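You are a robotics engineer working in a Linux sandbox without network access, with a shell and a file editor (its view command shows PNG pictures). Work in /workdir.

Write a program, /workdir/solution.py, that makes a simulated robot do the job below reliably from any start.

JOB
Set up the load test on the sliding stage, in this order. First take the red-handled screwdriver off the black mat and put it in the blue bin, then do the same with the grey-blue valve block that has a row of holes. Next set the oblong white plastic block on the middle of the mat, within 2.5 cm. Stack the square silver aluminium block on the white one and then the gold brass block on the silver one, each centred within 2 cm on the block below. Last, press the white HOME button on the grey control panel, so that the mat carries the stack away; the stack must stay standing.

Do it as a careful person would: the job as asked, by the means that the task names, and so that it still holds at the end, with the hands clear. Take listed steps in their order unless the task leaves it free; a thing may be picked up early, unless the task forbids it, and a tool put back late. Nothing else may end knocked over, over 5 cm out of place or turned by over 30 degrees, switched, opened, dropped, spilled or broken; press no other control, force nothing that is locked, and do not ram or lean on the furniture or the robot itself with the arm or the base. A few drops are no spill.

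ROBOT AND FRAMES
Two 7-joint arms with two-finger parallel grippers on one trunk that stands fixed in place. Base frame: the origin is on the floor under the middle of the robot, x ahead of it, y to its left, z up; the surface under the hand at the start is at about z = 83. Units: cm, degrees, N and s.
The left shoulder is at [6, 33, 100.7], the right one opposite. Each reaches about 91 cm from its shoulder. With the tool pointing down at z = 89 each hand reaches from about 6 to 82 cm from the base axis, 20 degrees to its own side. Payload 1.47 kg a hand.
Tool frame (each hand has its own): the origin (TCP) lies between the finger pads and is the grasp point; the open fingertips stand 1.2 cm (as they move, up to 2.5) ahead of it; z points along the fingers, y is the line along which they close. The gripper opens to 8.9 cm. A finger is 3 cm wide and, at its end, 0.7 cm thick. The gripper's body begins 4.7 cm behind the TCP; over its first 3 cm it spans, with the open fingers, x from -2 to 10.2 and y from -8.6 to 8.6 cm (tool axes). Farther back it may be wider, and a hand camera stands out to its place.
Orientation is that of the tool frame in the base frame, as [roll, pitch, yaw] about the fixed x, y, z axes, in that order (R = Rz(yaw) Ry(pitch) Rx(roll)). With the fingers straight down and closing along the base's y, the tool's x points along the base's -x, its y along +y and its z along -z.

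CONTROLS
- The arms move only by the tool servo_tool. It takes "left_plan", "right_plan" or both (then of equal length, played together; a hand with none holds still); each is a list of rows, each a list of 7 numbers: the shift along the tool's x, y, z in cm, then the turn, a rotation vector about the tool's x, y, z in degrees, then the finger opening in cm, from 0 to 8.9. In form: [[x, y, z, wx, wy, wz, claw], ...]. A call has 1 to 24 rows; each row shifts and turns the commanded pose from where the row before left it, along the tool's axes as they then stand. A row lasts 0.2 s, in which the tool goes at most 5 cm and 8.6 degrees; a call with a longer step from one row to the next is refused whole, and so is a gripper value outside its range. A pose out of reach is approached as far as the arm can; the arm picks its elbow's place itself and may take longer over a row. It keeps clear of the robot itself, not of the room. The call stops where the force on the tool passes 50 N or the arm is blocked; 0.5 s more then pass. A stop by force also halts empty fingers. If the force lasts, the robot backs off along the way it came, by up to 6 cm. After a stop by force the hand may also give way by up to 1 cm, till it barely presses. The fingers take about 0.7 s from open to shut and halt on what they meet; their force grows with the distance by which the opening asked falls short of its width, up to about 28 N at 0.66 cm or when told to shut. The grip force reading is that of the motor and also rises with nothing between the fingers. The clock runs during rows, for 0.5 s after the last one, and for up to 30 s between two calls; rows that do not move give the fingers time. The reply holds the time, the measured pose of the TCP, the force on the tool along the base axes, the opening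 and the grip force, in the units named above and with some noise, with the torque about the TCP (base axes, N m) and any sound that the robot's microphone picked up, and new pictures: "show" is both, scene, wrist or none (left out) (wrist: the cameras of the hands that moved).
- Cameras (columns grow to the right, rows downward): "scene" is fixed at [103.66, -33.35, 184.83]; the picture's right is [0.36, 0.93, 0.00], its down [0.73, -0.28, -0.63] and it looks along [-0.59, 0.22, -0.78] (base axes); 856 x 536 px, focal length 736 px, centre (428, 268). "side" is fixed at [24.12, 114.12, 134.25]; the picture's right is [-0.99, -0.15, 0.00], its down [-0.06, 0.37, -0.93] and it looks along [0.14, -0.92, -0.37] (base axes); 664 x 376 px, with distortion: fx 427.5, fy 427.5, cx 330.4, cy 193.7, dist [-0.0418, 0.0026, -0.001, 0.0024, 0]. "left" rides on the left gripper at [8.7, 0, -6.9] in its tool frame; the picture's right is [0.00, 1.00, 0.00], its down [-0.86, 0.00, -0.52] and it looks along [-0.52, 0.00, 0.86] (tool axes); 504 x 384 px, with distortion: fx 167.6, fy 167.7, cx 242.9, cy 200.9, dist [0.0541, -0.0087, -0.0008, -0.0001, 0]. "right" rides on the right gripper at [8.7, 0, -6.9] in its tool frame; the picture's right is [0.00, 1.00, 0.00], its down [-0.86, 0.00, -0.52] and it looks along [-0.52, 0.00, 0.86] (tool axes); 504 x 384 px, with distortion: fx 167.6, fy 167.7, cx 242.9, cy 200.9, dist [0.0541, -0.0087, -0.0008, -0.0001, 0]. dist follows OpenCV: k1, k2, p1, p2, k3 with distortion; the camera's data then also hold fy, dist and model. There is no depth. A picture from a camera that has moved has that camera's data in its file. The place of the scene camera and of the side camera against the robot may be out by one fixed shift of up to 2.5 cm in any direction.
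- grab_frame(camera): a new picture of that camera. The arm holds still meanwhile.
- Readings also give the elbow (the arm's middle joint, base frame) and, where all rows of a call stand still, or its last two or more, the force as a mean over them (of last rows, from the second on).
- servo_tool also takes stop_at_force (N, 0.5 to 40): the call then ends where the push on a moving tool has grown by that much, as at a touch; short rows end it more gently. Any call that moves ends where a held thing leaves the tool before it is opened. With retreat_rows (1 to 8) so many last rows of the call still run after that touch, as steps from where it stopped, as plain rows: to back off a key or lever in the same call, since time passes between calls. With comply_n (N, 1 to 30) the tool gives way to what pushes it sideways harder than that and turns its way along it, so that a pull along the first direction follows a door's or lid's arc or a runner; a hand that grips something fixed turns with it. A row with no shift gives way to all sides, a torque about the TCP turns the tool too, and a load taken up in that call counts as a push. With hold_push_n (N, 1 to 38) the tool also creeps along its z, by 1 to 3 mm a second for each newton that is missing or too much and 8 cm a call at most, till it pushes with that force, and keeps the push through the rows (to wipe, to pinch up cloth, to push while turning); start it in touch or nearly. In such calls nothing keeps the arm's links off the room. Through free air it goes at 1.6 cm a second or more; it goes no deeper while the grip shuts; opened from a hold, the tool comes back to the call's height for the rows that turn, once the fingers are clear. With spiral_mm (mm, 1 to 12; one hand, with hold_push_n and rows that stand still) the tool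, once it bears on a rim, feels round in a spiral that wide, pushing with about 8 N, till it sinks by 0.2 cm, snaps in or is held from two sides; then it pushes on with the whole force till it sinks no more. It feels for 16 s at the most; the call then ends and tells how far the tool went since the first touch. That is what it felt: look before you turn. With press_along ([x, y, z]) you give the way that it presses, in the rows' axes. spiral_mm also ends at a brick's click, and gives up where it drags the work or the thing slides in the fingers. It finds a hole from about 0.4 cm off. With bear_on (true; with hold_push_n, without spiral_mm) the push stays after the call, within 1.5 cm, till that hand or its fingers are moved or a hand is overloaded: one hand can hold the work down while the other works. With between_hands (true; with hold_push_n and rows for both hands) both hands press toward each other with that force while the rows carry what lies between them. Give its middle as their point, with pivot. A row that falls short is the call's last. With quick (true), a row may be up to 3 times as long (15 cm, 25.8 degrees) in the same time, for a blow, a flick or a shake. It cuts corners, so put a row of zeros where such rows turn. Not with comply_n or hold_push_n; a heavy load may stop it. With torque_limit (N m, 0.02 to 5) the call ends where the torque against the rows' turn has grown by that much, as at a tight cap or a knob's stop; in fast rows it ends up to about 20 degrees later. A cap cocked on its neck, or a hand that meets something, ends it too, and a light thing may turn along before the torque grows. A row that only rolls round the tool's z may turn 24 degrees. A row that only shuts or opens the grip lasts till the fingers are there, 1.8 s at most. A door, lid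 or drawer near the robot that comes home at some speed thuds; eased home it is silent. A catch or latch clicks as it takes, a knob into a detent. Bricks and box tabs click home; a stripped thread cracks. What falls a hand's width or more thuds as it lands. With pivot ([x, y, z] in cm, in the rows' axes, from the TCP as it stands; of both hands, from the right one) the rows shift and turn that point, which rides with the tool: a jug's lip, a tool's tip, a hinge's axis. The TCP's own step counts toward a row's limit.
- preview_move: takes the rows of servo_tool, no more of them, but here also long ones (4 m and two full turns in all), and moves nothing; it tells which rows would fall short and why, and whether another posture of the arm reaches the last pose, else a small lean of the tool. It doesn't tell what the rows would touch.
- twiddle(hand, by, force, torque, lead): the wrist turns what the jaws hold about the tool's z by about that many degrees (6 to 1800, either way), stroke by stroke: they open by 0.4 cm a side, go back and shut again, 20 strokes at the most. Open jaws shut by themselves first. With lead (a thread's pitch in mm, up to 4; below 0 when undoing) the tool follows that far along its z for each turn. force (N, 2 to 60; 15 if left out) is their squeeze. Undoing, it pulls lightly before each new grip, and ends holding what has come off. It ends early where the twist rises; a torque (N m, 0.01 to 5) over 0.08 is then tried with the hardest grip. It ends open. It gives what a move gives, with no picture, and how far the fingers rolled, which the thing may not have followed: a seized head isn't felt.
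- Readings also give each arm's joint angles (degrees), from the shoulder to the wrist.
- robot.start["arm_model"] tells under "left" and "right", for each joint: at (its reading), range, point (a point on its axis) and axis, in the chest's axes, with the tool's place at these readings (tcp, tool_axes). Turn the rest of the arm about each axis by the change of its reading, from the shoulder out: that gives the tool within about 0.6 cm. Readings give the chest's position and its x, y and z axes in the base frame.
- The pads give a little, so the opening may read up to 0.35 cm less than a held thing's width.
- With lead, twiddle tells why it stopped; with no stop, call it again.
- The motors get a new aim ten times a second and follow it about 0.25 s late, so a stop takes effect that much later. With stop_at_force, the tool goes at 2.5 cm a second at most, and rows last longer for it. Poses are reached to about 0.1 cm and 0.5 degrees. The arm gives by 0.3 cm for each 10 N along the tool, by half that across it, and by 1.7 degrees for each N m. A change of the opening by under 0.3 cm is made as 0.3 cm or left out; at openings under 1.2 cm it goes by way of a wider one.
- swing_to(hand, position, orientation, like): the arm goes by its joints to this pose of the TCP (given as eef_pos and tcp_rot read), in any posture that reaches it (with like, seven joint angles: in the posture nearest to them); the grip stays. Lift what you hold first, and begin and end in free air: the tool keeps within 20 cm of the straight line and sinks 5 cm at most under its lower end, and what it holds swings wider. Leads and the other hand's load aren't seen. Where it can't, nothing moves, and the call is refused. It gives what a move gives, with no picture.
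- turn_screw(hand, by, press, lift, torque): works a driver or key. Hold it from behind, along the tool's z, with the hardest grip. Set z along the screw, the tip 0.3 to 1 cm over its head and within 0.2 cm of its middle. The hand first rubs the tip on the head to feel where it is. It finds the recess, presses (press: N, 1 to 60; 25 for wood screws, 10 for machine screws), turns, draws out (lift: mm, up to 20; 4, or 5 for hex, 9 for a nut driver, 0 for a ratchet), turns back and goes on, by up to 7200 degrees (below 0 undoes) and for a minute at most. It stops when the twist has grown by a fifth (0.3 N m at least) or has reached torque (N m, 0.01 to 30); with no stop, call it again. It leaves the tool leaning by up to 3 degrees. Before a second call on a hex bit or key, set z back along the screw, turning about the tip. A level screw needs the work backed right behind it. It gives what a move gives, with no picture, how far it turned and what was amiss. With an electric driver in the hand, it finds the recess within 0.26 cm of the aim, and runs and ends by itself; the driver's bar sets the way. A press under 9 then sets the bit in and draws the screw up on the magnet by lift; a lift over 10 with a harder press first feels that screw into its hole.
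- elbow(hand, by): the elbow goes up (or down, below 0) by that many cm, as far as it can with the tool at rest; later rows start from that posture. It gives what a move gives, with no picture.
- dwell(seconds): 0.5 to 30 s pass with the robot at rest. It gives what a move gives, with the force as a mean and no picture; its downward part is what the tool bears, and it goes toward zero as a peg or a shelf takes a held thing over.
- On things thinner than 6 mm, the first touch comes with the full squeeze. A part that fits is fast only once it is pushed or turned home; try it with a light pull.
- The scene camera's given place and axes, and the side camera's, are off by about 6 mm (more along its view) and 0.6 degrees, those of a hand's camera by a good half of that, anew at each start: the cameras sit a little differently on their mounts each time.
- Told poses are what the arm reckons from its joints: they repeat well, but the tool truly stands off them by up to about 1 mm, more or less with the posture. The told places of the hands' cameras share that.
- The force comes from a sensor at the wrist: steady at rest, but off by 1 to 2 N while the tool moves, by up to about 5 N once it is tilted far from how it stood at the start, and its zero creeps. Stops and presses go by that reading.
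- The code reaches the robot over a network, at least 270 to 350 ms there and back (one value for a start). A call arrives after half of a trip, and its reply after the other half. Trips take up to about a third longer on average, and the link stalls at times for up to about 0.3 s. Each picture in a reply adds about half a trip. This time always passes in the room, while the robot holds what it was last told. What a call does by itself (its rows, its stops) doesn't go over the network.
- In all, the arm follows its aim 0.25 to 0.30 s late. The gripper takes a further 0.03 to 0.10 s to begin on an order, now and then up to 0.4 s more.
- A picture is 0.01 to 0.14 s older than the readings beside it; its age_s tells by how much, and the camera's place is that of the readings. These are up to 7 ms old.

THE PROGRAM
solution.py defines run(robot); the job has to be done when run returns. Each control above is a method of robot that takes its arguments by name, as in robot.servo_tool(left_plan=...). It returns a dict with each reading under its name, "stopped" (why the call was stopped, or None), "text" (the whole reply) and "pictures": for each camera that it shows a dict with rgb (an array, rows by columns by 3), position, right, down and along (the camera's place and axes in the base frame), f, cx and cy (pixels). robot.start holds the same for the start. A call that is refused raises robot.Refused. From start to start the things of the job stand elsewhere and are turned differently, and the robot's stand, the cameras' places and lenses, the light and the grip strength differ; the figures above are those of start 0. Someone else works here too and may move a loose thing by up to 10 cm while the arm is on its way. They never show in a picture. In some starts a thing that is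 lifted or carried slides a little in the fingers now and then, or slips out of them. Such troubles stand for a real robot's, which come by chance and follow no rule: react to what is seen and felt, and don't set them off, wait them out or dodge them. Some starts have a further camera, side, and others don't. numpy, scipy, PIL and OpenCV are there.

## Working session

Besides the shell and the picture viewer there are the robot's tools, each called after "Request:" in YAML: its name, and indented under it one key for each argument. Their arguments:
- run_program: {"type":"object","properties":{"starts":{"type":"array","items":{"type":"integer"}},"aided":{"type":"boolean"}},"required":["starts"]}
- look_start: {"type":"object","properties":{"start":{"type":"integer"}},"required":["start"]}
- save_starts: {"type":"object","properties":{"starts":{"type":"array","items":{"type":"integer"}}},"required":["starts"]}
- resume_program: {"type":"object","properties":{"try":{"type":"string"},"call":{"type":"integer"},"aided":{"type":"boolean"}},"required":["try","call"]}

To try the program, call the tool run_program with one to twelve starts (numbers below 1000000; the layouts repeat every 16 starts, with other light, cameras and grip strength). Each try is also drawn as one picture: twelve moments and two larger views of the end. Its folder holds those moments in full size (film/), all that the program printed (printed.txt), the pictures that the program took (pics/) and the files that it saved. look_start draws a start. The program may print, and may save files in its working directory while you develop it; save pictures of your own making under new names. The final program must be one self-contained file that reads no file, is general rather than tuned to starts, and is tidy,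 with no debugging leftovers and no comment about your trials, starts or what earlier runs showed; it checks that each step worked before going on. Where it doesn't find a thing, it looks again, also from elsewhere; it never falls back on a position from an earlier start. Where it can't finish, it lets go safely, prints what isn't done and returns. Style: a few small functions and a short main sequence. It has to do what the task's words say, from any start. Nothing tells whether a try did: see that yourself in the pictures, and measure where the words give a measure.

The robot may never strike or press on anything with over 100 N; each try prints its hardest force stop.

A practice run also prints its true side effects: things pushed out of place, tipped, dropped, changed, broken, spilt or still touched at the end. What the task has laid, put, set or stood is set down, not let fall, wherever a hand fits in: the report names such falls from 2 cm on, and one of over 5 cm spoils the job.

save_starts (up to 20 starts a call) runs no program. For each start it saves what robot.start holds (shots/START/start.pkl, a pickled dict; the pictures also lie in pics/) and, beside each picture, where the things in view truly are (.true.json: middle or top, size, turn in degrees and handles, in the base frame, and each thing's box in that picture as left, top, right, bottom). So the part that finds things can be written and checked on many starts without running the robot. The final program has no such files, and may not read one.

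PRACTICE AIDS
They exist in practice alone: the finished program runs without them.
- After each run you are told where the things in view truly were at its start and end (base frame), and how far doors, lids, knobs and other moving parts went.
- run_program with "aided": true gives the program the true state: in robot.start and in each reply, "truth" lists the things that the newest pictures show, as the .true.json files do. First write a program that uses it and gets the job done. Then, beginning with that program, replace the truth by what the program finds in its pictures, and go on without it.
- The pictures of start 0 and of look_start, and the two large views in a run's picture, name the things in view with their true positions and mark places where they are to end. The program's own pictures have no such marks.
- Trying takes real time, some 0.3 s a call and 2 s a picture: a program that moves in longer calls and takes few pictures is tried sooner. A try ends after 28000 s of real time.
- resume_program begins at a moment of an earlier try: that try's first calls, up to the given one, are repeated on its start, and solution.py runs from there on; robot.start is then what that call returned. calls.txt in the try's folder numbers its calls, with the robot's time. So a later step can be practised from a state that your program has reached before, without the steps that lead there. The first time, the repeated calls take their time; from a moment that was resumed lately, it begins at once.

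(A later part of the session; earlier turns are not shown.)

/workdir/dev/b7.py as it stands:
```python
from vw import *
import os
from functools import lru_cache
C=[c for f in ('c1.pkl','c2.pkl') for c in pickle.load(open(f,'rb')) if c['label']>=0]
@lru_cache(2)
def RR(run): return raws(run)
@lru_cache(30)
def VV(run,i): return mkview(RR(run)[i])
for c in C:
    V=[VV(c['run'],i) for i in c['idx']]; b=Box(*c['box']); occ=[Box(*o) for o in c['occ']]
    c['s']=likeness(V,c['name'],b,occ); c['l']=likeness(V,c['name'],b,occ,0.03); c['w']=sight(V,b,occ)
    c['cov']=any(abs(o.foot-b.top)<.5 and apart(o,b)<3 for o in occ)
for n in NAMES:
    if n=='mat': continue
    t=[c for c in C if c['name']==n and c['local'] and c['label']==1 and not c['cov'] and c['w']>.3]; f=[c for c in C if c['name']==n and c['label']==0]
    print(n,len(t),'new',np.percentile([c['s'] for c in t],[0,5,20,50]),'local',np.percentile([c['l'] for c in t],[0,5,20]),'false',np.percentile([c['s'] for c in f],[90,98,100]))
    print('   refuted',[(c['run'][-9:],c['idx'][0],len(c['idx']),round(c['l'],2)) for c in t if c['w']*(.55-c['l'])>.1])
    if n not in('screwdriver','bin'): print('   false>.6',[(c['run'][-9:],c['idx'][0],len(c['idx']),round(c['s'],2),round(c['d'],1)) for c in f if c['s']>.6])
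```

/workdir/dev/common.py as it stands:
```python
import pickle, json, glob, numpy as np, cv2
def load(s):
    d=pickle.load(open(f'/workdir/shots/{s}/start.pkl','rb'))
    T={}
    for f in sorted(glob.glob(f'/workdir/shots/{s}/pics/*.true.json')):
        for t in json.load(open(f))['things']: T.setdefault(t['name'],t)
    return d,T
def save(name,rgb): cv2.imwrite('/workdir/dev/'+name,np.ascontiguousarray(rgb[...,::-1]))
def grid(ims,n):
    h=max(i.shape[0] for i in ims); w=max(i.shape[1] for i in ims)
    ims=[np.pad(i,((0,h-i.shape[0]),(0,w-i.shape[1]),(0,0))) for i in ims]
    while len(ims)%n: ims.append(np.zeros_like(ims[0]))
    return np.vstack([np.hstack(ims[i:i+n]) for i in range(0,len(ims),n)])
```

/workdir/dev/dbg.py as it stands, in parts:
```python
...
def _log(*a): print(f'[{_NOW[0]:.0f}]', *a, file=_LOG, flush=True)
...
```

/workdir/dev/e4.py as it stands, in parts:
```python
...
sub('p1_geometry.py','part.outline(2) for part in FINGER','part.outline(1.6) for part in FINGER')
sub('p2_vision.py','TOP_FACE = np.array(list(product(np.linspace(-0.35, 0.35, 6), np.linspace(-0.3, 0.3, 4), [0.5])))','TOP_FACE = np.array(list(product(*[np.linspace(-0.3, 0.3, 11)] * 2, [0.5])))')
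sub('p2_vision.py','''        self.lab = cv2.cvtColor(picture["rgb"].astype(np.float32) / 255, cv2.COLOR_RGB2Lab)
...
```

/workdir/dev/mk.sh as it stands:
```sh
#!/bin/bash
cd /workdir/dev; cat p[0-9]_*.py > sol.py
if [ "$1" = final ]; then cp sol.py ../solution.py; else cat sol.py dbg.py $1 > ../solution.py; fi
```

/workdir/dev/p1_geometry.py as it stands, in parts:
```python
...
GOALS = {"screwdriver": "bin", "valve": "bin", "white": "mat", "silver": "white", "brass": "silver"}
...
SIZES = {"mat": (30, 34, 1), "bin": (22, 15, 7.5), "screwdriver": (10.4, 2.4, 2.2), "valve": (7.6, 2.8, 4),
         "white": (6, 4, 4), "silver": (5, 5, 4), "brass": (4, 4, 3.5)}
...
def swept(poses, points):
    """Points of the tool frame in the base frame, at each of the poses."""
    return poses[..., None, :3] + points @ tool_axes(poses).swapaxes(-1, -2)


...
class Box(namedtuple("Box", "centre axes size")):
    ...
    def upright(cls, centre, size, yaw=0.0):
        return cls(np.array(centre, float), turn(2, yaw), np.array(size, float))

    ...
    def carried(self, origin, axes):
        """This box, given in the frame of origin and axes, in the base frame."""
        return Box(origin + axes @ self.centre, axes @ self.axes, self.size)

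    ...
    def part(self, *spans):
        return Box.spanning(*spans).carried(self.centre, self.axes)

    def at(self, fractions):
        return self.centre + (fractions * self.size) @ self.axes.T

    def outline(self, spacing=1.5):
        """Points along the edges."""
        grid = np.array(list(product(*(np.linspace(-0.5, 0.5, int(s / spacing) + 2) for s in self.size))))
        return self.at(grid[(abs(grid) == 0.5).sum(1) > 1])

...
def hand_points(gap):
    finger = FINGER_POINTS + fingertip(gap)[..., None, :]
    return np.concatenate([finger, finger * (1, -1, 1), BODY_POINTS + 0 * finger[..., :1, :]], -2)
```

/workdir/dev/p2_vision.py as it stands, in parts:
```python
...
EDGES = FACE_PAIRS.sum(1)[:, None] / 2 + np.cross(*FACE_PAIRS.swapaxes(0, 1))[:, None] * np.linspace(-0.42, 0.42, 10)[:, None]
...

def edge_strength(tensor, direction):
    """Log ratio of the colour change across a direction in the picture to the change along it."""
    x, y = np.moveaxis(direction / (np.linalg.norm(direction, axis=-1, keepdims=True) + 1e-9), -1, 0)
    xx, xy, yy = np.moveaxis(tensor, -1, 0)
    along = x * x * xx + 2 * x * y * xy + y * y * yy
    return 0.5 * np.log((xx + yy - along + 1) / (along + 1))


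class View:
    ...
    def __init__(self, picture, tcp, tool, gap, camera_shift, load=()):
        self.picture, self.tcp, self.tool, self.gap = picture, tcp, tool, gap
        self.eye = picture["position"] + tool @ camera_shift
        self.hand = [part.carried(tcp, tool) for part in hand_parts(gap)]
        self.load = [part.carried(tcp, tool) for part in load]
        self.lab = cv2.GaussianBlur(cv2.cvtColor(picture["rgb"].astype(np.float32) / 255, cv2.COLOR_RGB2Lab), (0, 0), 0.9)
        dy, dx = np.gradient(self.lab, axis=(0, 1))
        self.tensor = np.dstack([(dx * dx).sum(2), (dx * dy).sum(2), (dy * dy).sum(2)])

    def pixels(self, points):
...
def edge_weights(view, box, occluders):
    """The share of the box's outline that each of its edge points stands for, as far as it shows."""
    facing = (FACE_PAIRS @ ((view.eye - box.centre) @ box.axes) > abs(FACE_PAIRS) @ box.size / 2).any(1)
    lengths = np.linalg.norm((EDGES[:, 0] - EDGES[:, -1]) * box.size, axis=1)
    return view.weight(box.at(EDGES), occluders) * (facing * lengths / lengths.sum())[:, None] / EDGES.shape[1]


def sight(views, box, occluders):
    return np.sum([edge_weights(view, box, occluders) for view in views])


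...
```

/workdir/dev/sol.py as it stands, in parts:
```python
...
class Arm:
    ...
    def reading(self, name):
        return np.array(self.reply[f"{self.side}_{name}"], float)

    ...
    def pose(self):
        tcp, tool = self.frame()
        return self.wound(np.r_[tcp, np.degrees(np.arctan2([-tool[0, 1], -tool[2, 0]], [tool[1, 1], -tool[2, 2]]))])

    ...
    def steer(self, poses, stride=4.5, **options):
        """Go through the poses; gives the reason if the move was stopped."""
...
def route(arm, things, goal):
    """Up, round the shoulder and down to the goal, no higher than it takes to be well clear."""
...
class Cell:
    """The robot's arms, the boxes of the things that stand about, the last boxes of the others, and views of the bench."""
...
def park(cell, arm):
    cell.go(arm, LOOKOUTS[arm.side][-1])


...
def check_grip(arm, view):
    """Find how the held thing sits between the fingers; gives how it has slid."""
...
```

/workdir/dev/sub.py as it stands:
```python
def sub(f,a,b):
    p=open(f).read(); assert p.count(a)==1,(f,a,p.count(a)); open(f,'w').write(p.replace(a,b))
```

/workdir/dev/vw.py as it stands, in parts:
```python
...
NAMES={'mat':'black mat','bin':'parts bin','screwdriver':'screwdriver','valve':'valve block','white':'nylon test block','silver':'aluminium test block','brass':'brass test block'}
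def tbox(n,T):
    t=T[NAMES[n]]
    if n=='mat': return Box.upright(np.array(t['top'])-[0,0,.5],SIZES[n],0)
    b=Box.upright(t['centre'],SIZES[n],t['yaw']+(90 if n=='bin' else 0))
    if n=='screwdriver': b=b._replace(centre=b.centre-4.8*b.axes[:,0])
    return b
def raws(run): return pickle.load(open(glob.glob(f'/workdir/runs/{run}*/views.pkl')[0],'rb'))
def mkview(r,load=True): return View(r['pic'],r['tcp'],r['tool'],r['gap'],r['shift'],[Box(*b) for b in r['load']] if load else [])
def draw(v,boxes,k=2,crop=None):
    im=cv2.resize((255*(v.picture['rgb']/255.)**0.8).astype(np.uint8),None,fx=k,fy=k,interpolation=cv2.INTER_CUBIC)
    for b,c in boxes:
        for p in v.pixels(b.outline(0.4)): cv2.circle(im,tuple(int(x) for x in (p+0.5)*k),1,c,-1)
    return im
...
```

```bash
cd /workdir/dev; cat >> b7.py <<'E'
ims=[]
for c in sorted([c for c in C if c['label']==0 and c['name'] not in('screwdriver','bin') and c['s']>.55],key=lambda c:c['run']):
    V=[VV(c['run'],i) for i in c['idx']]; b=Box(*c['box']); occ=[Box(*o) for o in c['occ']]; v=max(V,key=lambda v:sight([v],b,occ)); S=260
    o=v.pixels(b.outline()); m=(o.min(0)+o.max(0))/2; z=S/2/max(25,np.ptp(o,axis=0).max()*1.2); M=np.array([[-z,0,S/2+z*m[0]],[0,-z,S/2+z*m[1]]])
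    im=cv2.warpAffine((255*(v.picture['rgb']/255.)**0.7).astype(np.uint8),M,(S,S),flags=cv2.INTER_CUBIC)
    for p in v.pixels(b.at(EDGES))[edge_weights(v,b,occ)>0][::2]: cv2.circle(im,tuple(int(x) for x in M@np.r_[p,1]),1,(0,255,0),-1)
    cv2.putText(im,f"{c['name']} {c['s']:.2f} w{c['w']:.2f} {b.centre.round()}",(3,14),0,.42,(255,255,0),1); ims.append(im)
save('z.png',grid(ims,6))
E
python3 b7.py >/dev/null
```

```text
(no output)
```

View /workdir/dev/z.png

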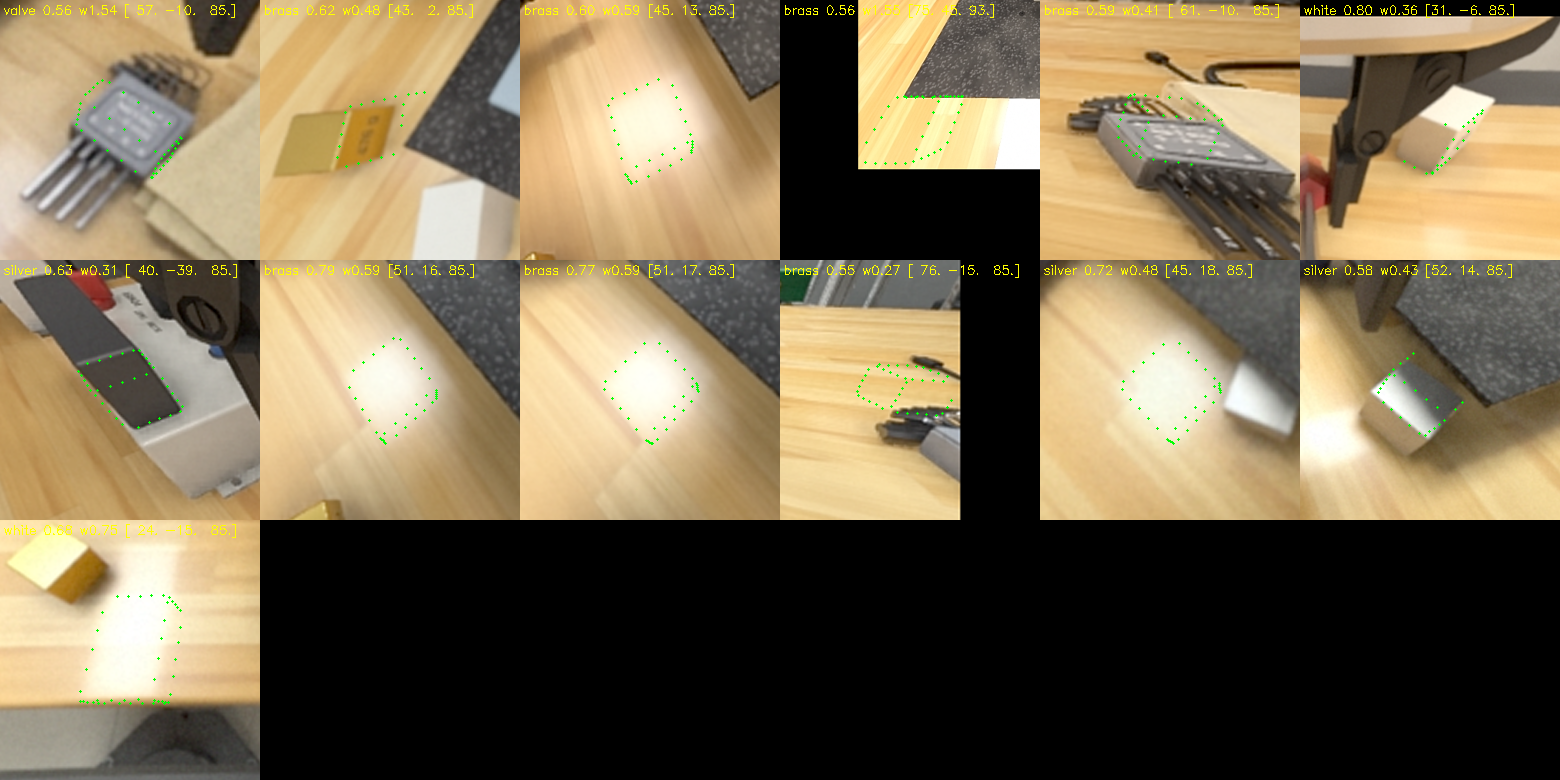

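```bash
cd /workdir/dev; python3 - <<'E'
from sub import sub
sub('p2_vision.py','''        dy, dx = np.gradient(self.lab, axis=(0, 1))
        self.tensor = np.dstack([(dx * dx).sum(2), (dx * dy).sum(2), (dy * dy).sum(2)])
''','''        fine, broad = slopes(self.lab), slopes(cv2.GaussianBlur(self.lab, (0, 0), 3))
        self.tensor = fine * (1 - (broad[..., ::2].sum(2) / (fine[..., ::2].sum(2) + 1e-6))[..., None]).clip(0)
''')
sub('p2_vision.py','''def edge_strength(''','''def slopes(image):
    """The structure tensor of a colour picture: xx, xy and yy for each pixel."""
    dy, dx = np.gradient(image, axis=(0, 1))
    return np.dstack([(dx * dx).sum(2), (dx * dy).sum(2), (dy * dy).sum(2)])


def edge_strength(''')
E
./mk.sh; python3 b7.py | sed 's/np.float64//g'
```

```text
bin 106 new [0.41 0.49 0.62 0.76] local [0.54 0.65 0.75] false [0.46 0.56 0.72]
   refuted []
screwdriver 76 new [0.41 0.52 0.68 0.88] local [0.44 0.6  0.77] false [0.64 0.8  0.97]
   refuted [('09_start2', 0, 11, (0.44))]
valve 133 new [0.03 0.25 0.86 0.97] local [0.04 0.74 1.02] false [0.33 0.43 0.56]
   refuted [('9_start12', 40, 1, (0.32)), ('9_start12', 80, 1, (0.04))]
   false>.6 []
white 94 new [0.22 0.38 0.82 0.98] local [0.44 0.77 1.01] false [0.28 0.4  0.77]
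   refuted []
   false>.6 [('09_start5', 138, 1, (0.77), (1.4))]
silver 116 new [0.26 0.5  0.72 0.9 ] local [0.49 0.64 0.87] false [0.26 0.38 0.6 ]
   refuted []
   false>.6 [('0_start19', 44, 3, (0.6), (71.6))]
brass 115 new [0.26 0.66 0.83 0.97] local [0.65 0.86 1.02] false [0.32 0.44 0.55]
   refuted []
   false>.6 []
```

```bash
cd /workdir/dev; python3 - <<'E'
from sub import sub
sub('p2_vision.py','''        self.tensor = fine * (1 - (broad[..., ::2].sum(2) / (fine[..., ::2].sum(2) + 1e-6))[..., None]).clip(0)
''','''        sharpness = (1 - broad[..., ::2].sum(2) / (fine[..., ::2].sum(2) + 1e-6)).clip(0)
        self.tensor = cv2.GaussianBlur(fine * sharpness[..., None], (0, 0), 0.9)
''')
E
./mk.sh; python3 b7.py | sed 's/np.float64//g'
```

```text
bin 106 new [0.43 0.53 0.65 0.81] local [0.58 0.69 0.8 ] false [0.47 0.58 0.72]
   refuted []
screwdriver 76 new [0.4  0.59 0.81 0.94] local [0.51 0.69 0.89] false [0.68 0.83 1.  ]
   refuted []
valve 133 new [0.02 0.26 0.85 0.95] local [0.03 0.79 1.03] false [0.3  0.4  0.51]
   refuted [('9_start12', 40, 1, (0.34)), ('9_start12', 80, 1, (0.03))]
   false>.6 []
white 94 new [0.19 0.37 0.82 0.99] local [0.41 0.8  1.02] false [0.28 0.39 0.78]
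   refuted []
   false>.6 [('09_start5', 138, 1, (0.78), (1.4))]
silver 116 new [0.27 0.49 0.73 0.88] local [0.46 0.61 0.89] false [0.24 0.37 0.62]
   refuted []
   false>.6 [('0_start19', 44, 3, (0.62), (71.6))]
brass 115 new [0.25 0.68 0.81 0.93] local [0.61 0.84 0.98] false [0.3  0.44 0.55]
   refuted []
   false>.6 []
```

```bash
cd /workdir/dev; cat > t4.py <<'E'
from vw import *
import types
E=[]
for run in sys.argv[1:]:
    R=raws(run)
    for i,r in enumerate(R):
        if len(r['load'])!=1: continue
        held=Box(*r['load'][0]); n=[k for k in GOALS if sorted(SIZES[k])==sorted(held.size)][0]
        t=r['truth'][NAMES[n]]
        if np.linalg.norm(t['centre']-r['tcp'])>6: continue
        arm=types.SimpleNamespace(held=held,holding=n); v=mkview(r); e0=held.carried(v.tcp,v.tool).centre-t['centre']
        check_grip(arm,v); e=arm.held.carried(v.tcp,v.tool).centre-t['centre']; E.append([*e0,*e])
        if abs(e).max()>.6: print(run,i,n,e0,e)
E=np.array(E); print(len(E),E.mean(0),E.std(0),abs(E).max(0))
E
python3 t4.py 006_start1 007_start1 007_start6 008_start0 009_start2 009_start3 010_start19 010_start21 010_start28 010_start7
```

```text
010_start19 18 valve [ 0.2   0.03 -0.01] [-0.54 -0.02 -0.62]
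010_start19 40 silver [-0.03  0.07  0.3 ] [-0.05  0.69 -0.99]
010_start19 49 brass [-0.36  1.48  1.76] [-0.13  0.54 -0.76]
010_start19 50 brass [-1.77 -0.49  1.49] [-1.43 -0.4   1.53]
010_start19 53 brass [-1.27  1.26  1.45] [-1.6   1.57 -0.13]
010_start19 55 brass [-0.39 -1.65  1.65] [-0.57 -2.33 -0.08]
010_start19 56 brass [-1.52  1.28  1.28] [-1.25  1.06  0.97]
65 [-0.01  0.01  0.35 -0.09  0.06 -0.26] [0.39 0.43 0.77 0.33 0.41 0.32] [1.77 1.65 2.37 1.6  2.33 1.53]
```

Request:
run_program:
  starts: [35,23,8,9]
  aided: true

```text
start 35: the program ran to its end; ended at 539 s after 183 calls; force stops 0; side effects: none; picture: runs/011_start35/film.png
truly, at the start (base frame, cm): screwdriver middle [66.5, 16.2, 92.6], turned -90.0 degrees; parts bin middle [33.7, 50.4, 86.7], turned 63.0 degrees; valve block middle [56.5, 18.2, 93.5], turned -90.0 degrees; nylon test block middle [42.7, -12.0, 85.0], turned 46.0 degrees; black mat top [64.5, 26.2, 91.5], turned -90.0 degrees; aluminium test block middle [55.6, 27.5, 85.0], turned -86.0 degrees; brass test block middle [34.0, -7.7, 84.7], turned 35.0 degrees; home button middle [27.0, -37.0, 89.6], slid to -0.0 (shut 0.0, open 0.4); teach button middle [32.0, -28.0, 89.6], slid to -0.0 (shut 0.0, open 0.4); jog left button middle [27.0, -28.0, 89.6], slid to -0.0 (shut 0.0, open 0.4); recall button middle [32.0, -32.5, 89.6], slid to -0.0 (shut 0.0, open 0.4); jog right button middle [27.0, -32.5, 89.6], slid to -0.0 (shut 0.0, open 0.4); reset button middle [32.0, -37.0, 89.6], slid to -0.0 (shut 0.0, open 0.4); 8 mm hex key middle [55.5, -6.0, 83.8], turned -88.0 degrees; hex key holder middle [58.4, -9.6, 84.2], turned -88.0 degrees; 7 mm hex key middle [56.0, -6.9, 83.8], turned -88.0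 degrees
truly, at the end (base frame, cm): screwdriver middle [35.1, 50.4, 84.5], turned 0.0 degrees; parts bin middle [34.4, 49.6, 86.7], turned 63.0 degrees; valve block middle [38.5, 47.0, 85.4], turned -180.0 degrees; nylon test block middle [64.6, 26.1, 93.5], turned 90.0 degrees; black mat top [64.5, 26.2, 91.5], turned -90.0 degrees; aluminium test block middle [32.9, 5.9, 85.0], turned 75.0 degrees; brass test block middle [34.0, -7.7, 84.7], turned 35.0 degrees; home button middle [27.0, -37.0, 89.6], slid to -0.0 (shut 0.0, open 0.4); emergency stop middle [28.0, -48.0, 91.1], slid to 0.0 (shut 0.0, open 0.8); speed selector middle [32.2, -42.2, 90.1], turned to 0.0 degrees (shut 0.0, open 60.0); stage power switch middle [37.2, -48.0, 90.1], turned to 60.0 degrees (shut 0.0, open 60.0); cycle button middle [27.0, -41.5, 89.6], slid to -0.0 (shut 0.0, open 0.4); reset button middle [32.0, -37.0, 89.6], slid to -0.0 (shut 0.0, open 0.4); recall button middle [32.0, -32.5, 89.6], slid to -0.0 (shut 0.0, open 0.4); jog right button middle [27.0, -32.5, 89.6], slid to -0.0 (shut 0.0, open 0.4); stage control panel plug middle [36.7, -69.0, 93.0], turned -90.0 degrees
truly, parts that move: home button slides from 0 (shut) to 4 (open) mm: -0 at the start, -0 to -0 on the way, -0 at the end; teach button slides from 0 (shut) to 4 (open) mm: -0 at the start, -0 to -0 on the way, -0 at the end; jog left button slides from 0 (shut) to 4 (open) mm: -0 at the start, -0 to -0 on the way, -0 at the end; recall button slides from 0 (shut) to 4 (open) mm: -0 at the start, -0 to -0 on the way, -0 at the end; jog right button slides from 0 (shut) to 4 (open) mm: -0 at the start, -0 to -0 on the way, -0 at the end; reset button slides from 0 (shut) to 4 (open) mm: -0 at the start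, -0 to -0 on the way, -0 at the end; speed selector turns from 0 (shut) to 60 (open) degrees: 0 at the start, 0 to 0 on the way, 0 at the end; cycle button slides from 0 (shut) to 4 (open) mm: -0 at the start, -0 to -0 on the way, -0 at the end
Looking again: a pose was out of reach
Looking again: it found no way there; nothing moved
Looking again: it found no way there; nothing moved
Looking again: it found no way there; nothing moved
Looking again: it found no way there; nothing moved
Looking again: it found no way there; nothing moved
Looking again: it found no way there; nothing moved
Looking again: it found no way there; nothing moved
Looking again: it found no way there; nothing moved
Looking again: it found no way there; nothing moved
Looking again: it found no way there; nothing moved
Looking again: it found no way there; nothing moved
Looking again: it found no way there; nothing moved
Looking again: it found no way there; nothing moved
Looking again: it found no way there; nothing moved
Looking again: it found no way there; nothing moved
Looking again: it found no way there; nothing moved
Looking again: it found no way there; nothing moved
Looking again: it found no way there; nothing moved
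Looking again: it found no way there; nothing moved
Looking again: it found no way there; nothing moved
Looking again: it found no way there; nothing moved
Looking again: it found no way there; nothing moved
Looking again: it found no way there; nothing moved
Looking again: it found no way there; nothing moved
Looking again: it found no way there; nothing moved
Looking again: it found no way there; nothing moved
Looking again: it found no way there; nothing moved
Looking again: it found no way there; nothing moved
Looking again: it found no way there; nothing moved
Not done (too many setbacks): the silver is not in its place, the brass is not in its place, the stack has not been sent away standing

start 23: the program ran to its end; ended at 424 s after 129 calls; force stops 0; side effects: none; picture: runs/011_start23/film.png
truly, at the start (base frame, cm): screwdriver middle [66.5, 16.2, 92.6], turned -90.0 degrees; parts bin middle [43.3, 41.4, 86.7], turned -84.0 degrees; valve block middle [56.5, 18.2, 93.5], turned -90.0 degrees; nylon test block middle [42.1, -21.7, 85.0], turned -56.0 degrees; black mat top [64.5, 26.2, 91.5], turned -90.0 degrees; aluminium test block middle [49.7, 12.8, 85.0], turned -161.0 degrees; brass test block middle [30.4, -7.3, 84.7], turned -121.0 degrees; home button middle [27.0, -37.0, 89.6], slid to -0.0 (shut 0.0, open 0.4); teach button middle [32.0, -28.0, 89.6], slid to -0.0 (shut 0.0, open 0.4); jog left button middle [27.0, -28.0, 89.6], slid to -0.0 (shut 0.0, open 0.4); recall button middle [32.0, -32.5, 89.6], slid to -0.0 (shut 0.0, open 0.4); jog right button middle [27.0, -32.5, 89.6], slid to -0.0 (shut 0.0, open 0.4); reset button middle [32.0, -37.0, 89.6], slid to -0.0 (shut 0.0, open 0.4); speed selector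 middle [32.2, -42.2, 90.1], turned to 0.0 degrees (shut 0.0, open 60.0); cycle button middle [27.0, -41.5, 89.6], slid to -0.0 (shut 0.0, open 0.4); emergency stop middle [28.0, -48.0, 91.1], slid to 0.0 (shut 0.0, open 0.8)
truly, at the end (base frame, cm): screwdriver middle [44.1, 41.4, 84.5], turned 35.0 degrees; parts bin middle [43.4, 41.3, 86.7], turned -83.0 degrees; valve block middle [38.1, 41.8, 85.4], turned -145.0 degrees; nylon test block middle [64.9, 74.4, 93.5], turned -91.0 degrees; black mat top [64.5, 74.2, 91.5], turned -90.0 degrees; aluminium test block middle [65.0, 74.1, 97.5], turned -90.0 degrees; brass test block middle [65.1, 73.8, 101.2], turned -90.0 degrees; home button middle [27.0, -37.0, 89.6], slid to -0.0 (shut 0.0, open 0.4); emergency stop middle [28.0, -48.0, 91.1], slid to 0.0 (shut 0.0, open 0.8); speed selector middle [32.2, -42.2, 90.1], turned to 0.0 degrees (shut 0.0, open 60.0); stage power switch middle [37.2, -48.0, 90.1], turned to 60.0 degrees (shut 0.0, open 60.0); cycle button middle [27.0, -41.5, 89.6], slid to -0.0 (shut 0.0, open 0.4); reset button middle [32.0, -37.0, 89.6], slid to -0.0 (shut 0.0, open 0.4); recall button middle [32.0, -32.5, 89.6], slid to -0.0 (shut 0.0, open 0.4); jog right button middle [27.0, -32.5, 89.6], slid to -0.0 (shut 0.0, open 0.4); stage control panel plug middle [36.7, -69.0, 93.0], turned -90.0 degrees
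truly, parts that move: home button slides from 0 (shut) to 4 (open) mm: -0 at the start, -0 to 3.2 on the way, -0 at the end; teach button slides from 0 (shut) to 4 (open) mm: -0 at the start, -0 to -0 on the way, -0 at the end; jog left button slides from 0 (shut) to 4 (open) mm: -0 at the start, -0 to -0 on the way, -0 at the end; recall button slides from 0 (shut) to 4 (open) mm: -0 at the start, -0 to -0 on the way, -0 at the end; jog right button slides from 0 (shut) to 4 (open) mm: -0 at the start, -0 to -0 on the way, -0 at the end; reset button slides from 0 (shut) to 4 (open) mm: -0 at the start, -0 to -0 on the way, -0 at the end; speed selector turns from 0 (shut) to 60 (open) degrees: 0 at the start, 0 to 0 on the way, 0 at the end; cycle button slides from 0 (shut) to 4 (open) mm: -0 at the start, -0 to -0 on the way, -0 at the end

start 8: the program ran to its end; ended at 960 s after 254 calls; force stops 0; side effects: none; picture: runs/011_start8/film.png
truly, at the start (base frame, cm): screwdriver middle [66.5, 16.2, 92.6], turned -90.0 degrees; parts bin middle [44.8, 27.8, 86.7], turned -108.0 degrees; valve block middle [56.5, 18.2, 93.5], turned -90.0 degrees; nylon test block middle [24.9, -15.4, 85.0], turned 50.0 degrees; black mat top [64.5, 26.2, 91.5], turned -90.0 degrees; aluminium test block middle [49.0, 5.2, 85.0], turned -59.0 degrees; brass test block middle [36.1, -17.6, 84.7], turned -121.0 degrees; home button middle [27.0, -37.0, 89.6], slid to -0.0 (shut 0.0, open 0.4); teach button middle [32.0, -28.0, 89.6], slid to -0.0 (shut 0.0, open 0.4); jog left button middle [27.0, -28.0, 89.6], slid to -0.0 (shut 0.0, open 0.4); recall button middle [32.0, -32.5, 89.6], slid to -0.0 (shut 0.0, open 0.4); jog right button middle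 [27.0, -32.5, 89.6], slid to -0.0 (shut 0.0, open 0.4); reset button middle [32.0, -37.0, 89.6], slid to -0.0 (shut 0.0, open 0.4); speed selector middle [32.2, -42.2, 90.1], turned to 0.0 degrees (shut 0.0, open 60.0); cycle button middle [27.0, -41.5, 89.6], slid to -0.0 (shut 0.0, open 0.4); emergency stop middle [28.0, -48.0, 91.1], slid to 0.0 (shut 0.0, open 0.8)
truly, at the end (base frame, cm): screwdriver middle [42.9, 27.2, 84.5], turned -166.0 degrees; parts bin middle [44.6, 27.8, 86.7], turned -108.0 degrees; valve block middle [40.7, 31.2, 85.4], turned -143.0 degrees; nylon test block middle [64.7, 73.7, 93.5], turned 90.0 degrees; black mat top [64.5, 74.2, 91.5], turned -90.0 degrees; aluminium test block middle [64.7, 73.6, 97.5], turned 0.0 degrees; brass test block middle [64.7, 73.3, 101.2], turned -90.0 degrees; home button middle [27.0, -37.0, 89.6], slid to -0.0 (shut 0.0, open 0.4); emergency stop middle [28.0, -48.0, 91.1], slid to 0.0 (shut 0.0, open 0.8); speed selector middle [32.2, -42.2, 90.1], turned to 0.0 degrees (shut 0.0, open 60.0); stage power switch middle [37.2, -48.0, 90.1], turned to 60.0 degrees (shut 0.0, open 60.0); cycle button middle [27.0, -41.5, 89.6], slid to -0.0 (shut 0.0, open 0.4); reset button middle [32.0, -37.0, 89.6], slid to -0.0 (shut 0.0, open 0.4); recall button middle [32.0, -32.5, 89.6], slid to -0.0 (shut 0.0, open 0.4); jog right button middle [27.0, -32.5, 89.6], slid to -0.0 (shut 0.0, open 0.4); stage control panel plug middle [36.7, -69.0, 93.0], turned -90.0 degrees
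truly, parts that move: home button slides from 0 (shut) to 4 (open) mm: -0 at the start, -0 to 3.2 on the way, -0 at the end; teach button slides from 0 (shut) to 4 (open) mm: -0 at the start, -0 to -0 on the way, -0 at the end; jog left button slides from 0 (shut) to 4 (open) mm: -0 at the start, -0 to -0 on the way, -0 at the end; recall button slides from 0 (shut) to 4 (open) mm: -0 at the start, -0 to -0 on the way, -0 at the end; jog right button slides from 0 (shut) to 4 (open) mm: -0 at the start, -0 to -0 on the way, -0 at the end; reset button slides from 0 (shut) to 4 (open) mm: -0 at the start, -0 to -0 on the way, -0 at the end; speed selector turns from 0 (shut) to 60 (open) degrees: 0 at the start, 0 to 0 on the way, 0 at the end; cycle button slides from 0 (shut) to 4 (open) mm: -0 at the start, -0 to -0 on the way, -0 at the end
Looking again: the screwdriver did not come to rest where it should
Looking again: the screwdriver did not come to rest where it should
Looking again: the screwdriver did not come to rest where it should
Looking again: the screwdriver did not come to rest where it should
Looking again: the screwdriver did not come to rest where it should
Looking again: the screwdriver did not come to rest where it should
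Looking again: the screwdriver did not come to rest where it should
Looking again: the screwdriver did not come to rest where it should
Looking again: the screwdriver did not come to rest where it should
Looking again: the screwdriver did not come to rest where it should
Looking again: the screwdriver did not come to rest where it should

start 9: the program ran to its end; ended at 485 s after 139 calls; force stops 0; side effects: none; picture: runs/011_start9/film.png
truly, at the start (base frame, cm): screwdriver middle [71.5, 21.2, 92.6], turned -90.0 degrees; parts bin middle [49.9, 39.2, 86.7], turned 172.0 degrees; valve block middle [61.5, 23.2, 93.5], turned -90.0 degrees; nylon test block middle [28.2, -7.5, 85.0], turned 67.0 degrees; black mat top [69.5, 31.2, 91.5], turned -90.0 degrees; aluminium test block middle [48.6, 1.7, 85.0], turned 86.0 degrees; brass test block middle [57.9, 10.6, 84.7], turned -20.0 degrees; home button middle [32.0, -32.0, 89.6], slid to -0.0 (shut 0.0, open 0.4); teach button middle [37.0, -23.0, 89.6], slid to -0.0 (shut 0.0, open 0.4); jog left button middle [32.0, -23.0, 89.6], slid to -0.0 (shut 0.0, open 0.4); recall button middle [37.0, -27.5, 89.6], slid to -0.0 (shut 0.0, open 0.4); jog right button middle [32.0, -27.5, 89.6], slid to -0.0 (shut 0.0, open 0.4); reset button middle [37.0, -32.0, 89.6], slid to -0.0 (shut 0.0, open 0.4); speed selector middle [37.2, -37.2, 90.1], turned to 0.0 degrees (shut 0.0, open 60.0); cycle button middle [32.0, -36.5, 89.6], slid to -0.0 (shut 0.0, open 0.4); emergency stop middle [33.0, -43.0, 91.1], slid to 0.0 (shut 0.0, open 0.8)
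truly, at the end (base frame, cm): screwdriver middle [49.6, 39.9, 84.4], turned 111.0 degrees; parts bin middle [49.9, 39.2, 86.7], turned 172.0 degrees; valve block middle [50.0, 43.8, 86.1], turned 1.0 degrees; nylon test block middle [69.8, 79.6, 93.5], turned 90.0 degrees; black mat top [69.5, 79.2, 91.5], turned -90.0 degrees; aluminium test block middle [69.8, 79.5, 97.5], turned 90.0 degrees; brass test block middle [69.8, 79.4, 101.2], turned -15.0 degrees; home button middle [32.0, -32.0, 89.6], slid to -0.0 (shut 0.0, open 0.4); emergency stop middle [33.0, -43.0, 91.1], slid to 0.0 (shut 0.0, open 0.8); cycle button middle [32.0, -36.5, 89.6], slid to -0.0 (shut 0.0, open 0.4); speed selector middle [37.2, -37.2, 90.1], turned to 0.0 degrees (shut 0.0, open 60.0); stage power switch middle [42.2, -43.0, 90.1], turned to 60.0 degrees (shut 0.0, open 60.0); stage control panel plug middle [41.7, -64.0, 93.0], turned -90.0 degrees; reset button middle [37.0, -32.0, 89.6], slid to -0.0 (shut 0.0, open 0.4); jog right button middle [32.0, -27.5, 89.6], slid to -0.0 (shut 0.0, open 0.4); stage control panel cord middle [37.1, -57.8, 84.4]
truly, parts that move: home button slides from 0 (shut) to 4 (open) mm: -0 at the start, -0 to 3.3 on the way, -0 at the end; teach button slides from 0 (shut) to 4 (open) mm: -0 at the start, -0 to -0 on the way, -0 at the end; jog left button slides from 0 (shut) to 4 (open) mm: -0 at the start, -0 to -0 on the way, -0 at the end; recall button slides from 0 (shut) to 4 (open) mm: -0 at the start, -0 to -0 on the way, -0 at the end; jog right button slides from 0 (shut) to 4 (open) mm: -0 at the start, -0 to -0 on the way, -0 at the end; reset button slides from 0 (shut) to 4 (open) mm: -0 at the start, -0 to -0 on the way, -0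 at the end; speed selector turns from 0 (shut) to 60 (open) degrees: 0 at the start, 0 to 0 on the way, 0 at the end; cycle button slides from 0 (shut) to 4 (open) mm: -0 at the start, -0 to -0 on the way, -0 at the end
Looking again: the screwdriver did not come to rest where it should
```

```bash
cd /workdir/runs; echo == 35; tail -12 011_start35/log.txt | cut -c1-180; grep -n "swing" 011_start35/calls.txt | sed -n 3,4p | cut -c1-200; echo == 8; grep "set_down\|stop\|see bin n=1\|take" 011_start8/log.txt | head -24 | cut -c1-180; echo == 9; grep "set_down\|stop\|see bin n=1\|take" 011_start9/log.txt | head -14 | cut -c1-180
```

```text
== 35
[316]   view 24 left [ 44.  28.  86. 180. -65.] [-49. -65.  98. 167. 176.  31. -99.]
[316]   see silver n=1 0.87 [0.46 0.06 0.  ] -1 | 0.23 [-0.91  5.16  0.  ] 4
[327] take silver gap 4.99 F 28.3 (20s)
[327] plan_set_down silver 1.31 rest [ 64.74  28.19  98.09  90.   -65.2 ] low [0.   0.   1.21 0.   0.  ] (0s)
[500] plan_set_down silver 0.65 rest [ 38.68   8.83  85.59  79.48 -65.2 ] low [0.   0.   1.21 0.   0.  ] (1s)
[505]   stop: 13 (left hand): the arm was blocked (forearm on something ou [ 41.29  14.44  98.11 109.45 -64.82] F [ 1.  -1.1 -2.2] gap 4.99
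[505] plan_set_down silver 0.73 rest [ 41.37   5.47  85.59 218.1  -65.2 ] low [0.   0.   1.21 0.   0.  ] (1s)
[510] plan_set_down silver 0.71 rest [ 34.03   5.72  85.59 344.62 -65.2 ] low [0.   0.   1.21 0.   0.  ] (1s)
[520]   view 25 left [ 34.   6.  90. -15. -65.] [ 166.  -79.  -98.   82.  -22.  121. -115.]
[520] check_grip [-0.44  0.12 -0.71] held [-0.13 -0.    2.81] err [-0.76  0.2  -0.69] 0 (0s)
[526]   stop: 13 (left hand): the force on the tool changed by as much as  [ 34.57   5.48  85.67 -15.54 -65.2 ] F [-0.1 -0.6 -2.5] gap 4.99
[538] end 222.429466956
== 8
[86]   see bin n=11 0.90 [ 0.06 -0.04  0.05] 0 | 0.54 [-3.52  1.07  0.05] 1
[142] take screwdriver gap 2.47 F 27.8 (5s)
[142] plan_set_down screwdriver 1.23 rest [ 41.53  27.55  87.43 189.78   0.2 ] low [ 0.18  0.03  1.24  0.   -0.37] (4s)
[155]   stop: 11 (left hand): the force on the tool changed by as much as  [ 41.69  27.53  93.2  189.7   -0.8 ] F [-0.7 -0.1 -1. ] gap 2.47
[182] plan_set_down screwdriver 1.55 rest [ 41.72  29.09  86.54 135.     0.2 ] low [ -0.19   0.19   3.46   0.   -22.76] (8s)
[206]   stop: 6 (left hand): the force on the tool changed by as much as w [ 41.64  29.22  89.2  134.63 -17.2 ] F [-0.1  0.4 -0.4] gap 2.47
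[232] plan_set_down screwdriver 2.42 rest [ 41.78  27.41  87.46 189.34   0.2 ] low [-0.08 -0.01  1.21  0.   -0.11] (6s)
[252]   stop: 12 (left hand): the force on the tool changed by as much as  [ 41.72  27.38  92.66 189.5   -0.5 ] F [-0.5 -0.1 -0.6] gap 2.47
[279] plan_set_down screwdriver 2.53 rest [47.12 26.35 87.44  5.11  0.2 ] low [ -5.6   -0.5    4.37   0.   -35.  ] (5s)
[304]   stop: 24 (left hand): the force on the tool changed by as much as  [45.64 26.14 88.72  5.   -8.8 ] F [ 0.8 -0.4  0.4] gap 2.47
[333] plan_set_down screwdriver 2.59 rest [ 42.04  30.53  87.38 132.06   0.2 ] low [  0.5   -0.56   3.19   0.   -19.64] (7s)
[357]   stop: 7 (left hand): the force on the tool changed by as much as w [ 42.34  30.23  89.51 131.62 -12.7 ] F [-0.4  0.4 -0.6] gap 2.47
[385] plan_set_down screwdriver 3.48 rest [ 46.48  25.69  87.14 310.07   0.2 ] low [ -1.7    2.02   4.37   0.   -35.  ] (7s)
[409]   stop: 16 (left hand): the force on the tool changed by as much as  [ 45.83  26.55  88.92 310.26 -12.8 ] F [-0.1 -0.3 -0.8] gap 2.47
[434] plan_set_down screwdriver 3.39 rest [ 42.17  29.96  87.46 133.96   0.2 ] low [ -0.43   0.45   3.1    0.   -18.56] (8s)
[458]   stop: 7 (left hand): the force on the tool changed by as much as w [ 41.89  30.21  89.46 133.86 -10.8 ] F [ 0.3 -0.2 -0.6] gap 2.47
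[485] plan_set_down screwdriver 3.37 rest [46.66 28.02 87.37 10.38  0.2 ] low [ -4.48  -0.82   4.37   0.   -35.  ] (5s)
[510]   stop: 23 (left hand): the force on the tool changed by as much as  [45.87 27.85 88.28 10.58 -5.8 ] F [ 0.   0.  -0.7] gap 2.47
[536] plan_set_down screwdriver 4.02 rest [ 41.4   27.04  87.22 190.14   0.2 ] low [ -0.58  -0.1    3.33   0.   -21.23] (6s)
[560]   stop: 7 (left hand): the force on the tool changed by as much as w [ 41.05  26.99  89.46 190.08 -13.  ] F [-0.4  0.1  0.1] gap 2.47
[588] plan_set_down screwdriver 4.40 rest [ 45.93  25.75  87.16 308.44   0.2 ] low [ -2.39   3.01   4.37   0.   -35.  ] (4s)
[609]   stop: 20 (left hand): the force on the tool changed by as much as  [ 45.38  26.51  88.31 308.7   -8.  ] F [ 0.2 -0.4 -0.3] gap 2.47
[634] plan_set_down screwdriver 4.49 rest [ 42.35  29.88  87.46 132.65   0.2 ] low [ -0.44   0.48   3.1    0.   -18.56] (7s)
[658]   stop: 9 (left hand): the force on the tool changed by as much as w [ 42.1   30.14  89.11 132.43  -8.2 ] F [-0.1 -0.2 -0.9] gap 2.47
== 9
[81]   see bin n=11 0.89 [ 0.22 -0.36  0.05] -0 | 0.54 [ 3.19 -4.13  0.05] 90
[129]   see bin n=14 0.93 [ 0.23 -0.32  0.05] -0 | 0.51 [ 3.17 -4.17  0.05] 90
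[177] take screwdriver gap 2.48 F 28.3 (2s)
[177] plan_set_down screwdriver 1.87 rest [48.02 36.08 87.21 56.18  0.5 ] low [-0.09 -0.13  3.17  0.   19.77] (7s)
[193]   see bin n=1 0.76 [ 0.04 -0.11  0.05] 0 | 0.41 [-6.07  0.7   0.05] 1
[200]   stop: 5 (left hand): the force on the tool changed by as much as w [47.85 36.17 89.83 56.24 16.3 ] F [-0.6 -0.2 -0.7] gap 2.48
[224] plan_set_down screwdriver 2.28 rest [ 49.59  36.03  86.97 106.71   0.5 ] low [ -0.42   1.39   5.87   0.   -24.35] (6s)
[249]   stop: 24 (left hand): the force on the tool changed by as much as  [ 49.49  36.22  87.78 106.61  -2.8 ] F [ 0.   0.1 -0.9] gap 2.48
[277] take valve gap 2.79 F 28.2 (2s)
[277] plan_set_down valve 1.19 rest [ 49.69  43.55  88.37 181.02  -2.2 ] low [-0.47 -0.01  1.36  0.   -2.37] (4s)
[294]   stop: 11 (left hand): the force on the tool changed by as much as  [ 49.92  43.57  88.25 180.81  -2.6 ] F [-0.2  0.1 -1.2] gap 2.79
[327] take white gap 4.01 F 27.8 (5s)
[327] plan_set_down white 1.41 rest [69.66 31.4  94.69 89.68 -2.9 ] low [0.   0.   1.21 0.   0.  ] (1s)
[342]   stop: 10 (left hand): the force on the tool changed by as much as  [69.74 31.24 94.99 89.3  -2.6 ] F [-0.4 -0.2  0.3] gap 4.01
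```

```bash
cd /workdir/dev; cat > t5.py <<'E'
from vw import *
import re
run='011_start8'; R=raws(run)
i=[k for k,r in enumerate(R) if r['load']][0]; T=R[i]['truth']; b=tbox('bin',T); print(T['parts bin'],T['screwdriver'])
ld=[Box(*x) for x in R[i]['load']]
for l in open(f'../runs/{run}/log.txt'):
    if 'stop:' in l and 'gap 2.4' in l:
        p=np.array(re.findall(r'\[([^\]]*)\]',l)[1].split(),float)
        f=lambda pts:(swept(p,pts)-b.centre)@b.axes+[0,0,3.75]
        tip=f(ld[1].at(np.array([[.5,0,0]])))[0]; rear=f(ld[0].at(np.array([[-.5,0,0]])))[0]; h=f(hand_points(np.array(2.47))); h=h[h[:,2]<7.8]
        print(p,'tip',tip,'rear',rear,'hand',abs(h).max(0)[:2] if len(h) else '')
# overlay
ims=[]
for run,idx in (('010_start7',None),('011_start35',None)):
    R=raws(run); c=[(sight([mkview(r)],tbox('bin',r['truth']),[]),k) for k,r in enumerate(R) if k>3 and 'parts bin' in r['truth'] and np.linalg.norm(mkview(r).eye[:2]-tbox('bin',r['truth']).centre[:2])<9 and not r['load']]
    k=max(c)[1]; v=mkview(R[k]); b=tbox('bin',R[k]['truth'])
    im=draw(v,[(b.part((-11,11),(-7.5,7.5),(3.75,3.75)),(0,255,0)),(b.part((-9.5,9.5),(-6,6),(-3.4,-3.4)),(255,255,0))],k=3)
    o=(v.pixels(b.outline())*3).astype(int); lo=(o.min(0)-20).clip(0); hi=o.max(0)+20; ims.append(cv2.resize(im[lo[1]:hi[1],lo[0]:hi[0]],(780,700)))
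save('z.png',np.hstack(ims))
E
python3 t5.py
```

```text
{'name': 'parts bin', 'centre': [44.8, 27.8, 86.7], 'size': [15.0, 22.0, 7.5], 'yaw': -108.0, 'tilt': 0, 'foot_top_z': [83.0, 90.5]} {'name': 'screwdriver', 'centre': [45.9, 28.4, 94.8], 'size': [20.0, 2.5, 2.2], 'yaw': 10.0, 'tilt': 0, 'foot_top_z': [93.7, 95.9]}
[ 41.69  27.53  93.2  189.7   -0.8 ] tip [9.19 5.07 8.73] rear [-8.54 -4.18  8.38] hand [5.12 3.7 ]
[ 41.64  29.22  89.2  134.63 -17.2 ] tip [ 8.51 -5.86  8.63] rear [-8.41  2.96  2.65] hand [7.02 4.85]
[ 41.72  27.38  92.66 189.5   -0.5 ] tip [9.28 4.9  8.12] rear [-8.48 -4.3   7.87] hand [5.05 3.84]
[45.64 26.14 88.72  5.   -8.8 ] tip [-11.3   -6.63   6.16] rear [6.9  1.04 3.03] hand [4.49 5.51]
[ 42.34  30.23  89.51 131.62 -12.7 ] tip [ 8.65 -5.37  7.88] rear [-8.15  4.53  3.41] hand [5.73 4.53]
[ 45.83  26.55  88.92 310.26 -12.8 ] tip [-10.2    6.33   7.31] rear [ 6.34 -3.97  2.81] hand [5.05 5.27]
[ 41.89  30.21  89.46 133.86 -10.8 ] tip [ 8.52 -5.08  7.37] rear [-8.77  4.22  3.56] hand [6.09 4.37]
[45.87 27.85 88.28 10.58 -5.8 ] tip [-11.03  -6.14   5.  ] rear [6.46 3.33 2.91] hand [4.39 4.72]
[ 41.05  26.99  89.46 190.08 -13.  ] tip [8.72 4.45 7.9 ] rear [-8.48 -4.67  3.33] hand [5.9  4.91]
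[ 45.38  26.51  88.31 308.7   -8.  ] tip [-10.47   6.5    5.55] rear [ 6.05 -4.41  2.7 ] hand [4.61 5.37]
[ 42.1   30.14  89.11 132.43  -8.2 ] tip [ 8.6 -5.4  6.4] rear [-8.59  4.41  3.48] hand [6.79 5.75]
[46.42 28.11 87.14 12.6   0.2 ] tip [-10.26  -6.08   2.43] rear [6.98 4.05 2.43] hand [5.65 6.49]
```

View /workdir/dev/z.png

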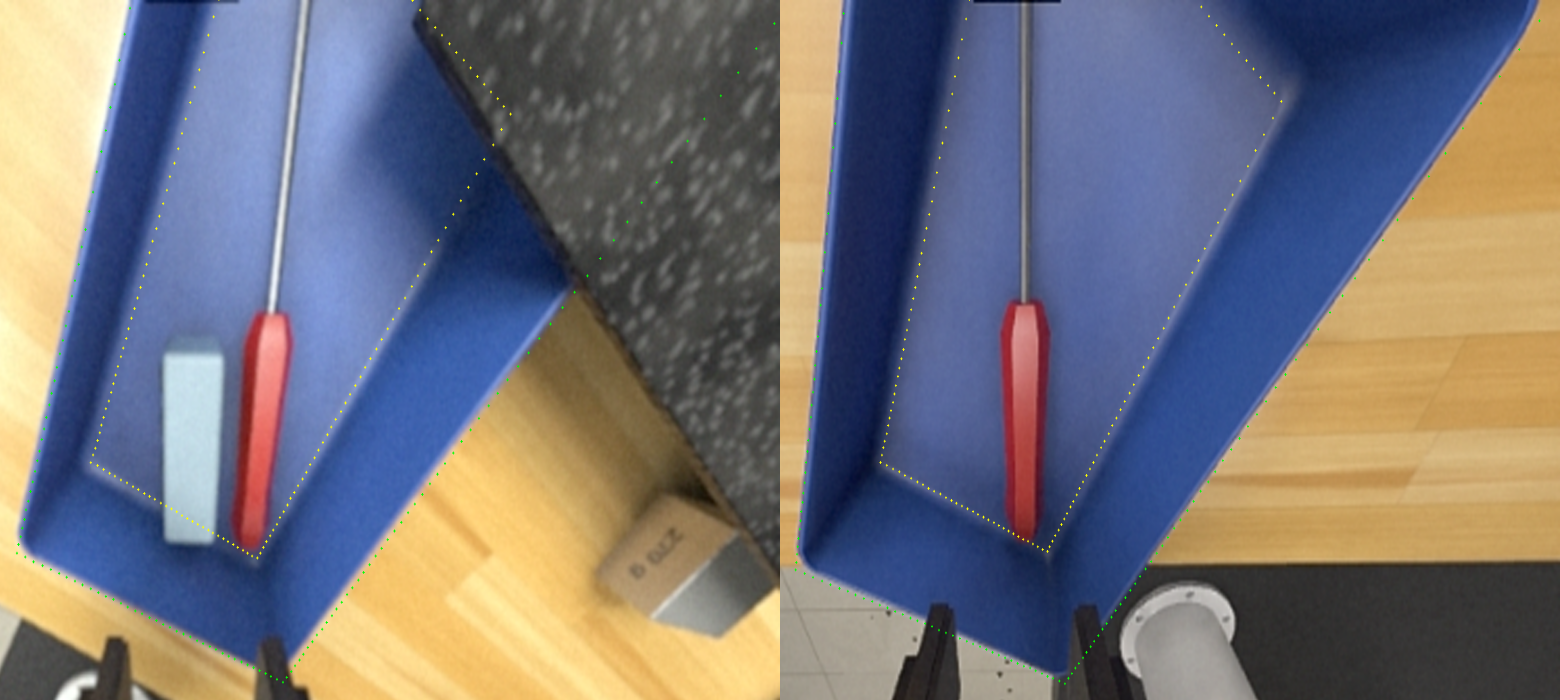

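```bash
cd /workdir/dev; cat > x1.py <<'E'

def run(robot):
    cell = Cell(robot); L, R = cell.arms
    cell.things['mat'] = Box.upright((64.5, 26.2, 91), SIZES['mat']); cell.things['bin'] = Box.upright((33.7, 50.4, 86.75), SIZES['bin'], 153)
    def say(t, a): _log(t, a.side, a.pose().round(), a.reading('joint angles').round())
    def go(a, *p):
        p = np.array(p, float); s = a.steer(route(a, cell.things, p)); say(f'go {p} {(s or "")[20:70]}', a)
    def unfold(a, t):
        try: a.unfold(); say(t + ' unfold ok', a); return True
        except robot.Refused as e: _log(t, 'refused', e)
    for a in cell.arms: a.unfold()
    for a in cell.arms: park(cell, a)
    for a in (L, R):
        for variant in range(4):
            go(a, *[(40, 16, 97, 70, 5), (38, 24, 96, 59, 33), (64, 26, 105, 180, 0), (50, 20, 105, 270, 0)][variant] if a is L else (38, -20 + variant * 10, 110, -30 + 60 * variant, 0))
            go(a, 44, 27.7, 86.5, 180, -65)
            go(a, 44, 27.7, 106, 180, -65)
            if variant % 2 == 0 and unfold(a, 'steep'): continue
            go(a, 52, 27.7 if a is L else 10, 112, 180, -65)
            if unfold(a, 'steep far'): continue
            go(a, 44, 27.7 if a is L else 0, 112, 180, 0)
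            if unfold(a, 'mild'): continue
        park(cell, a)
E
./mk.sh x1.py
```

```text
(no output)
```

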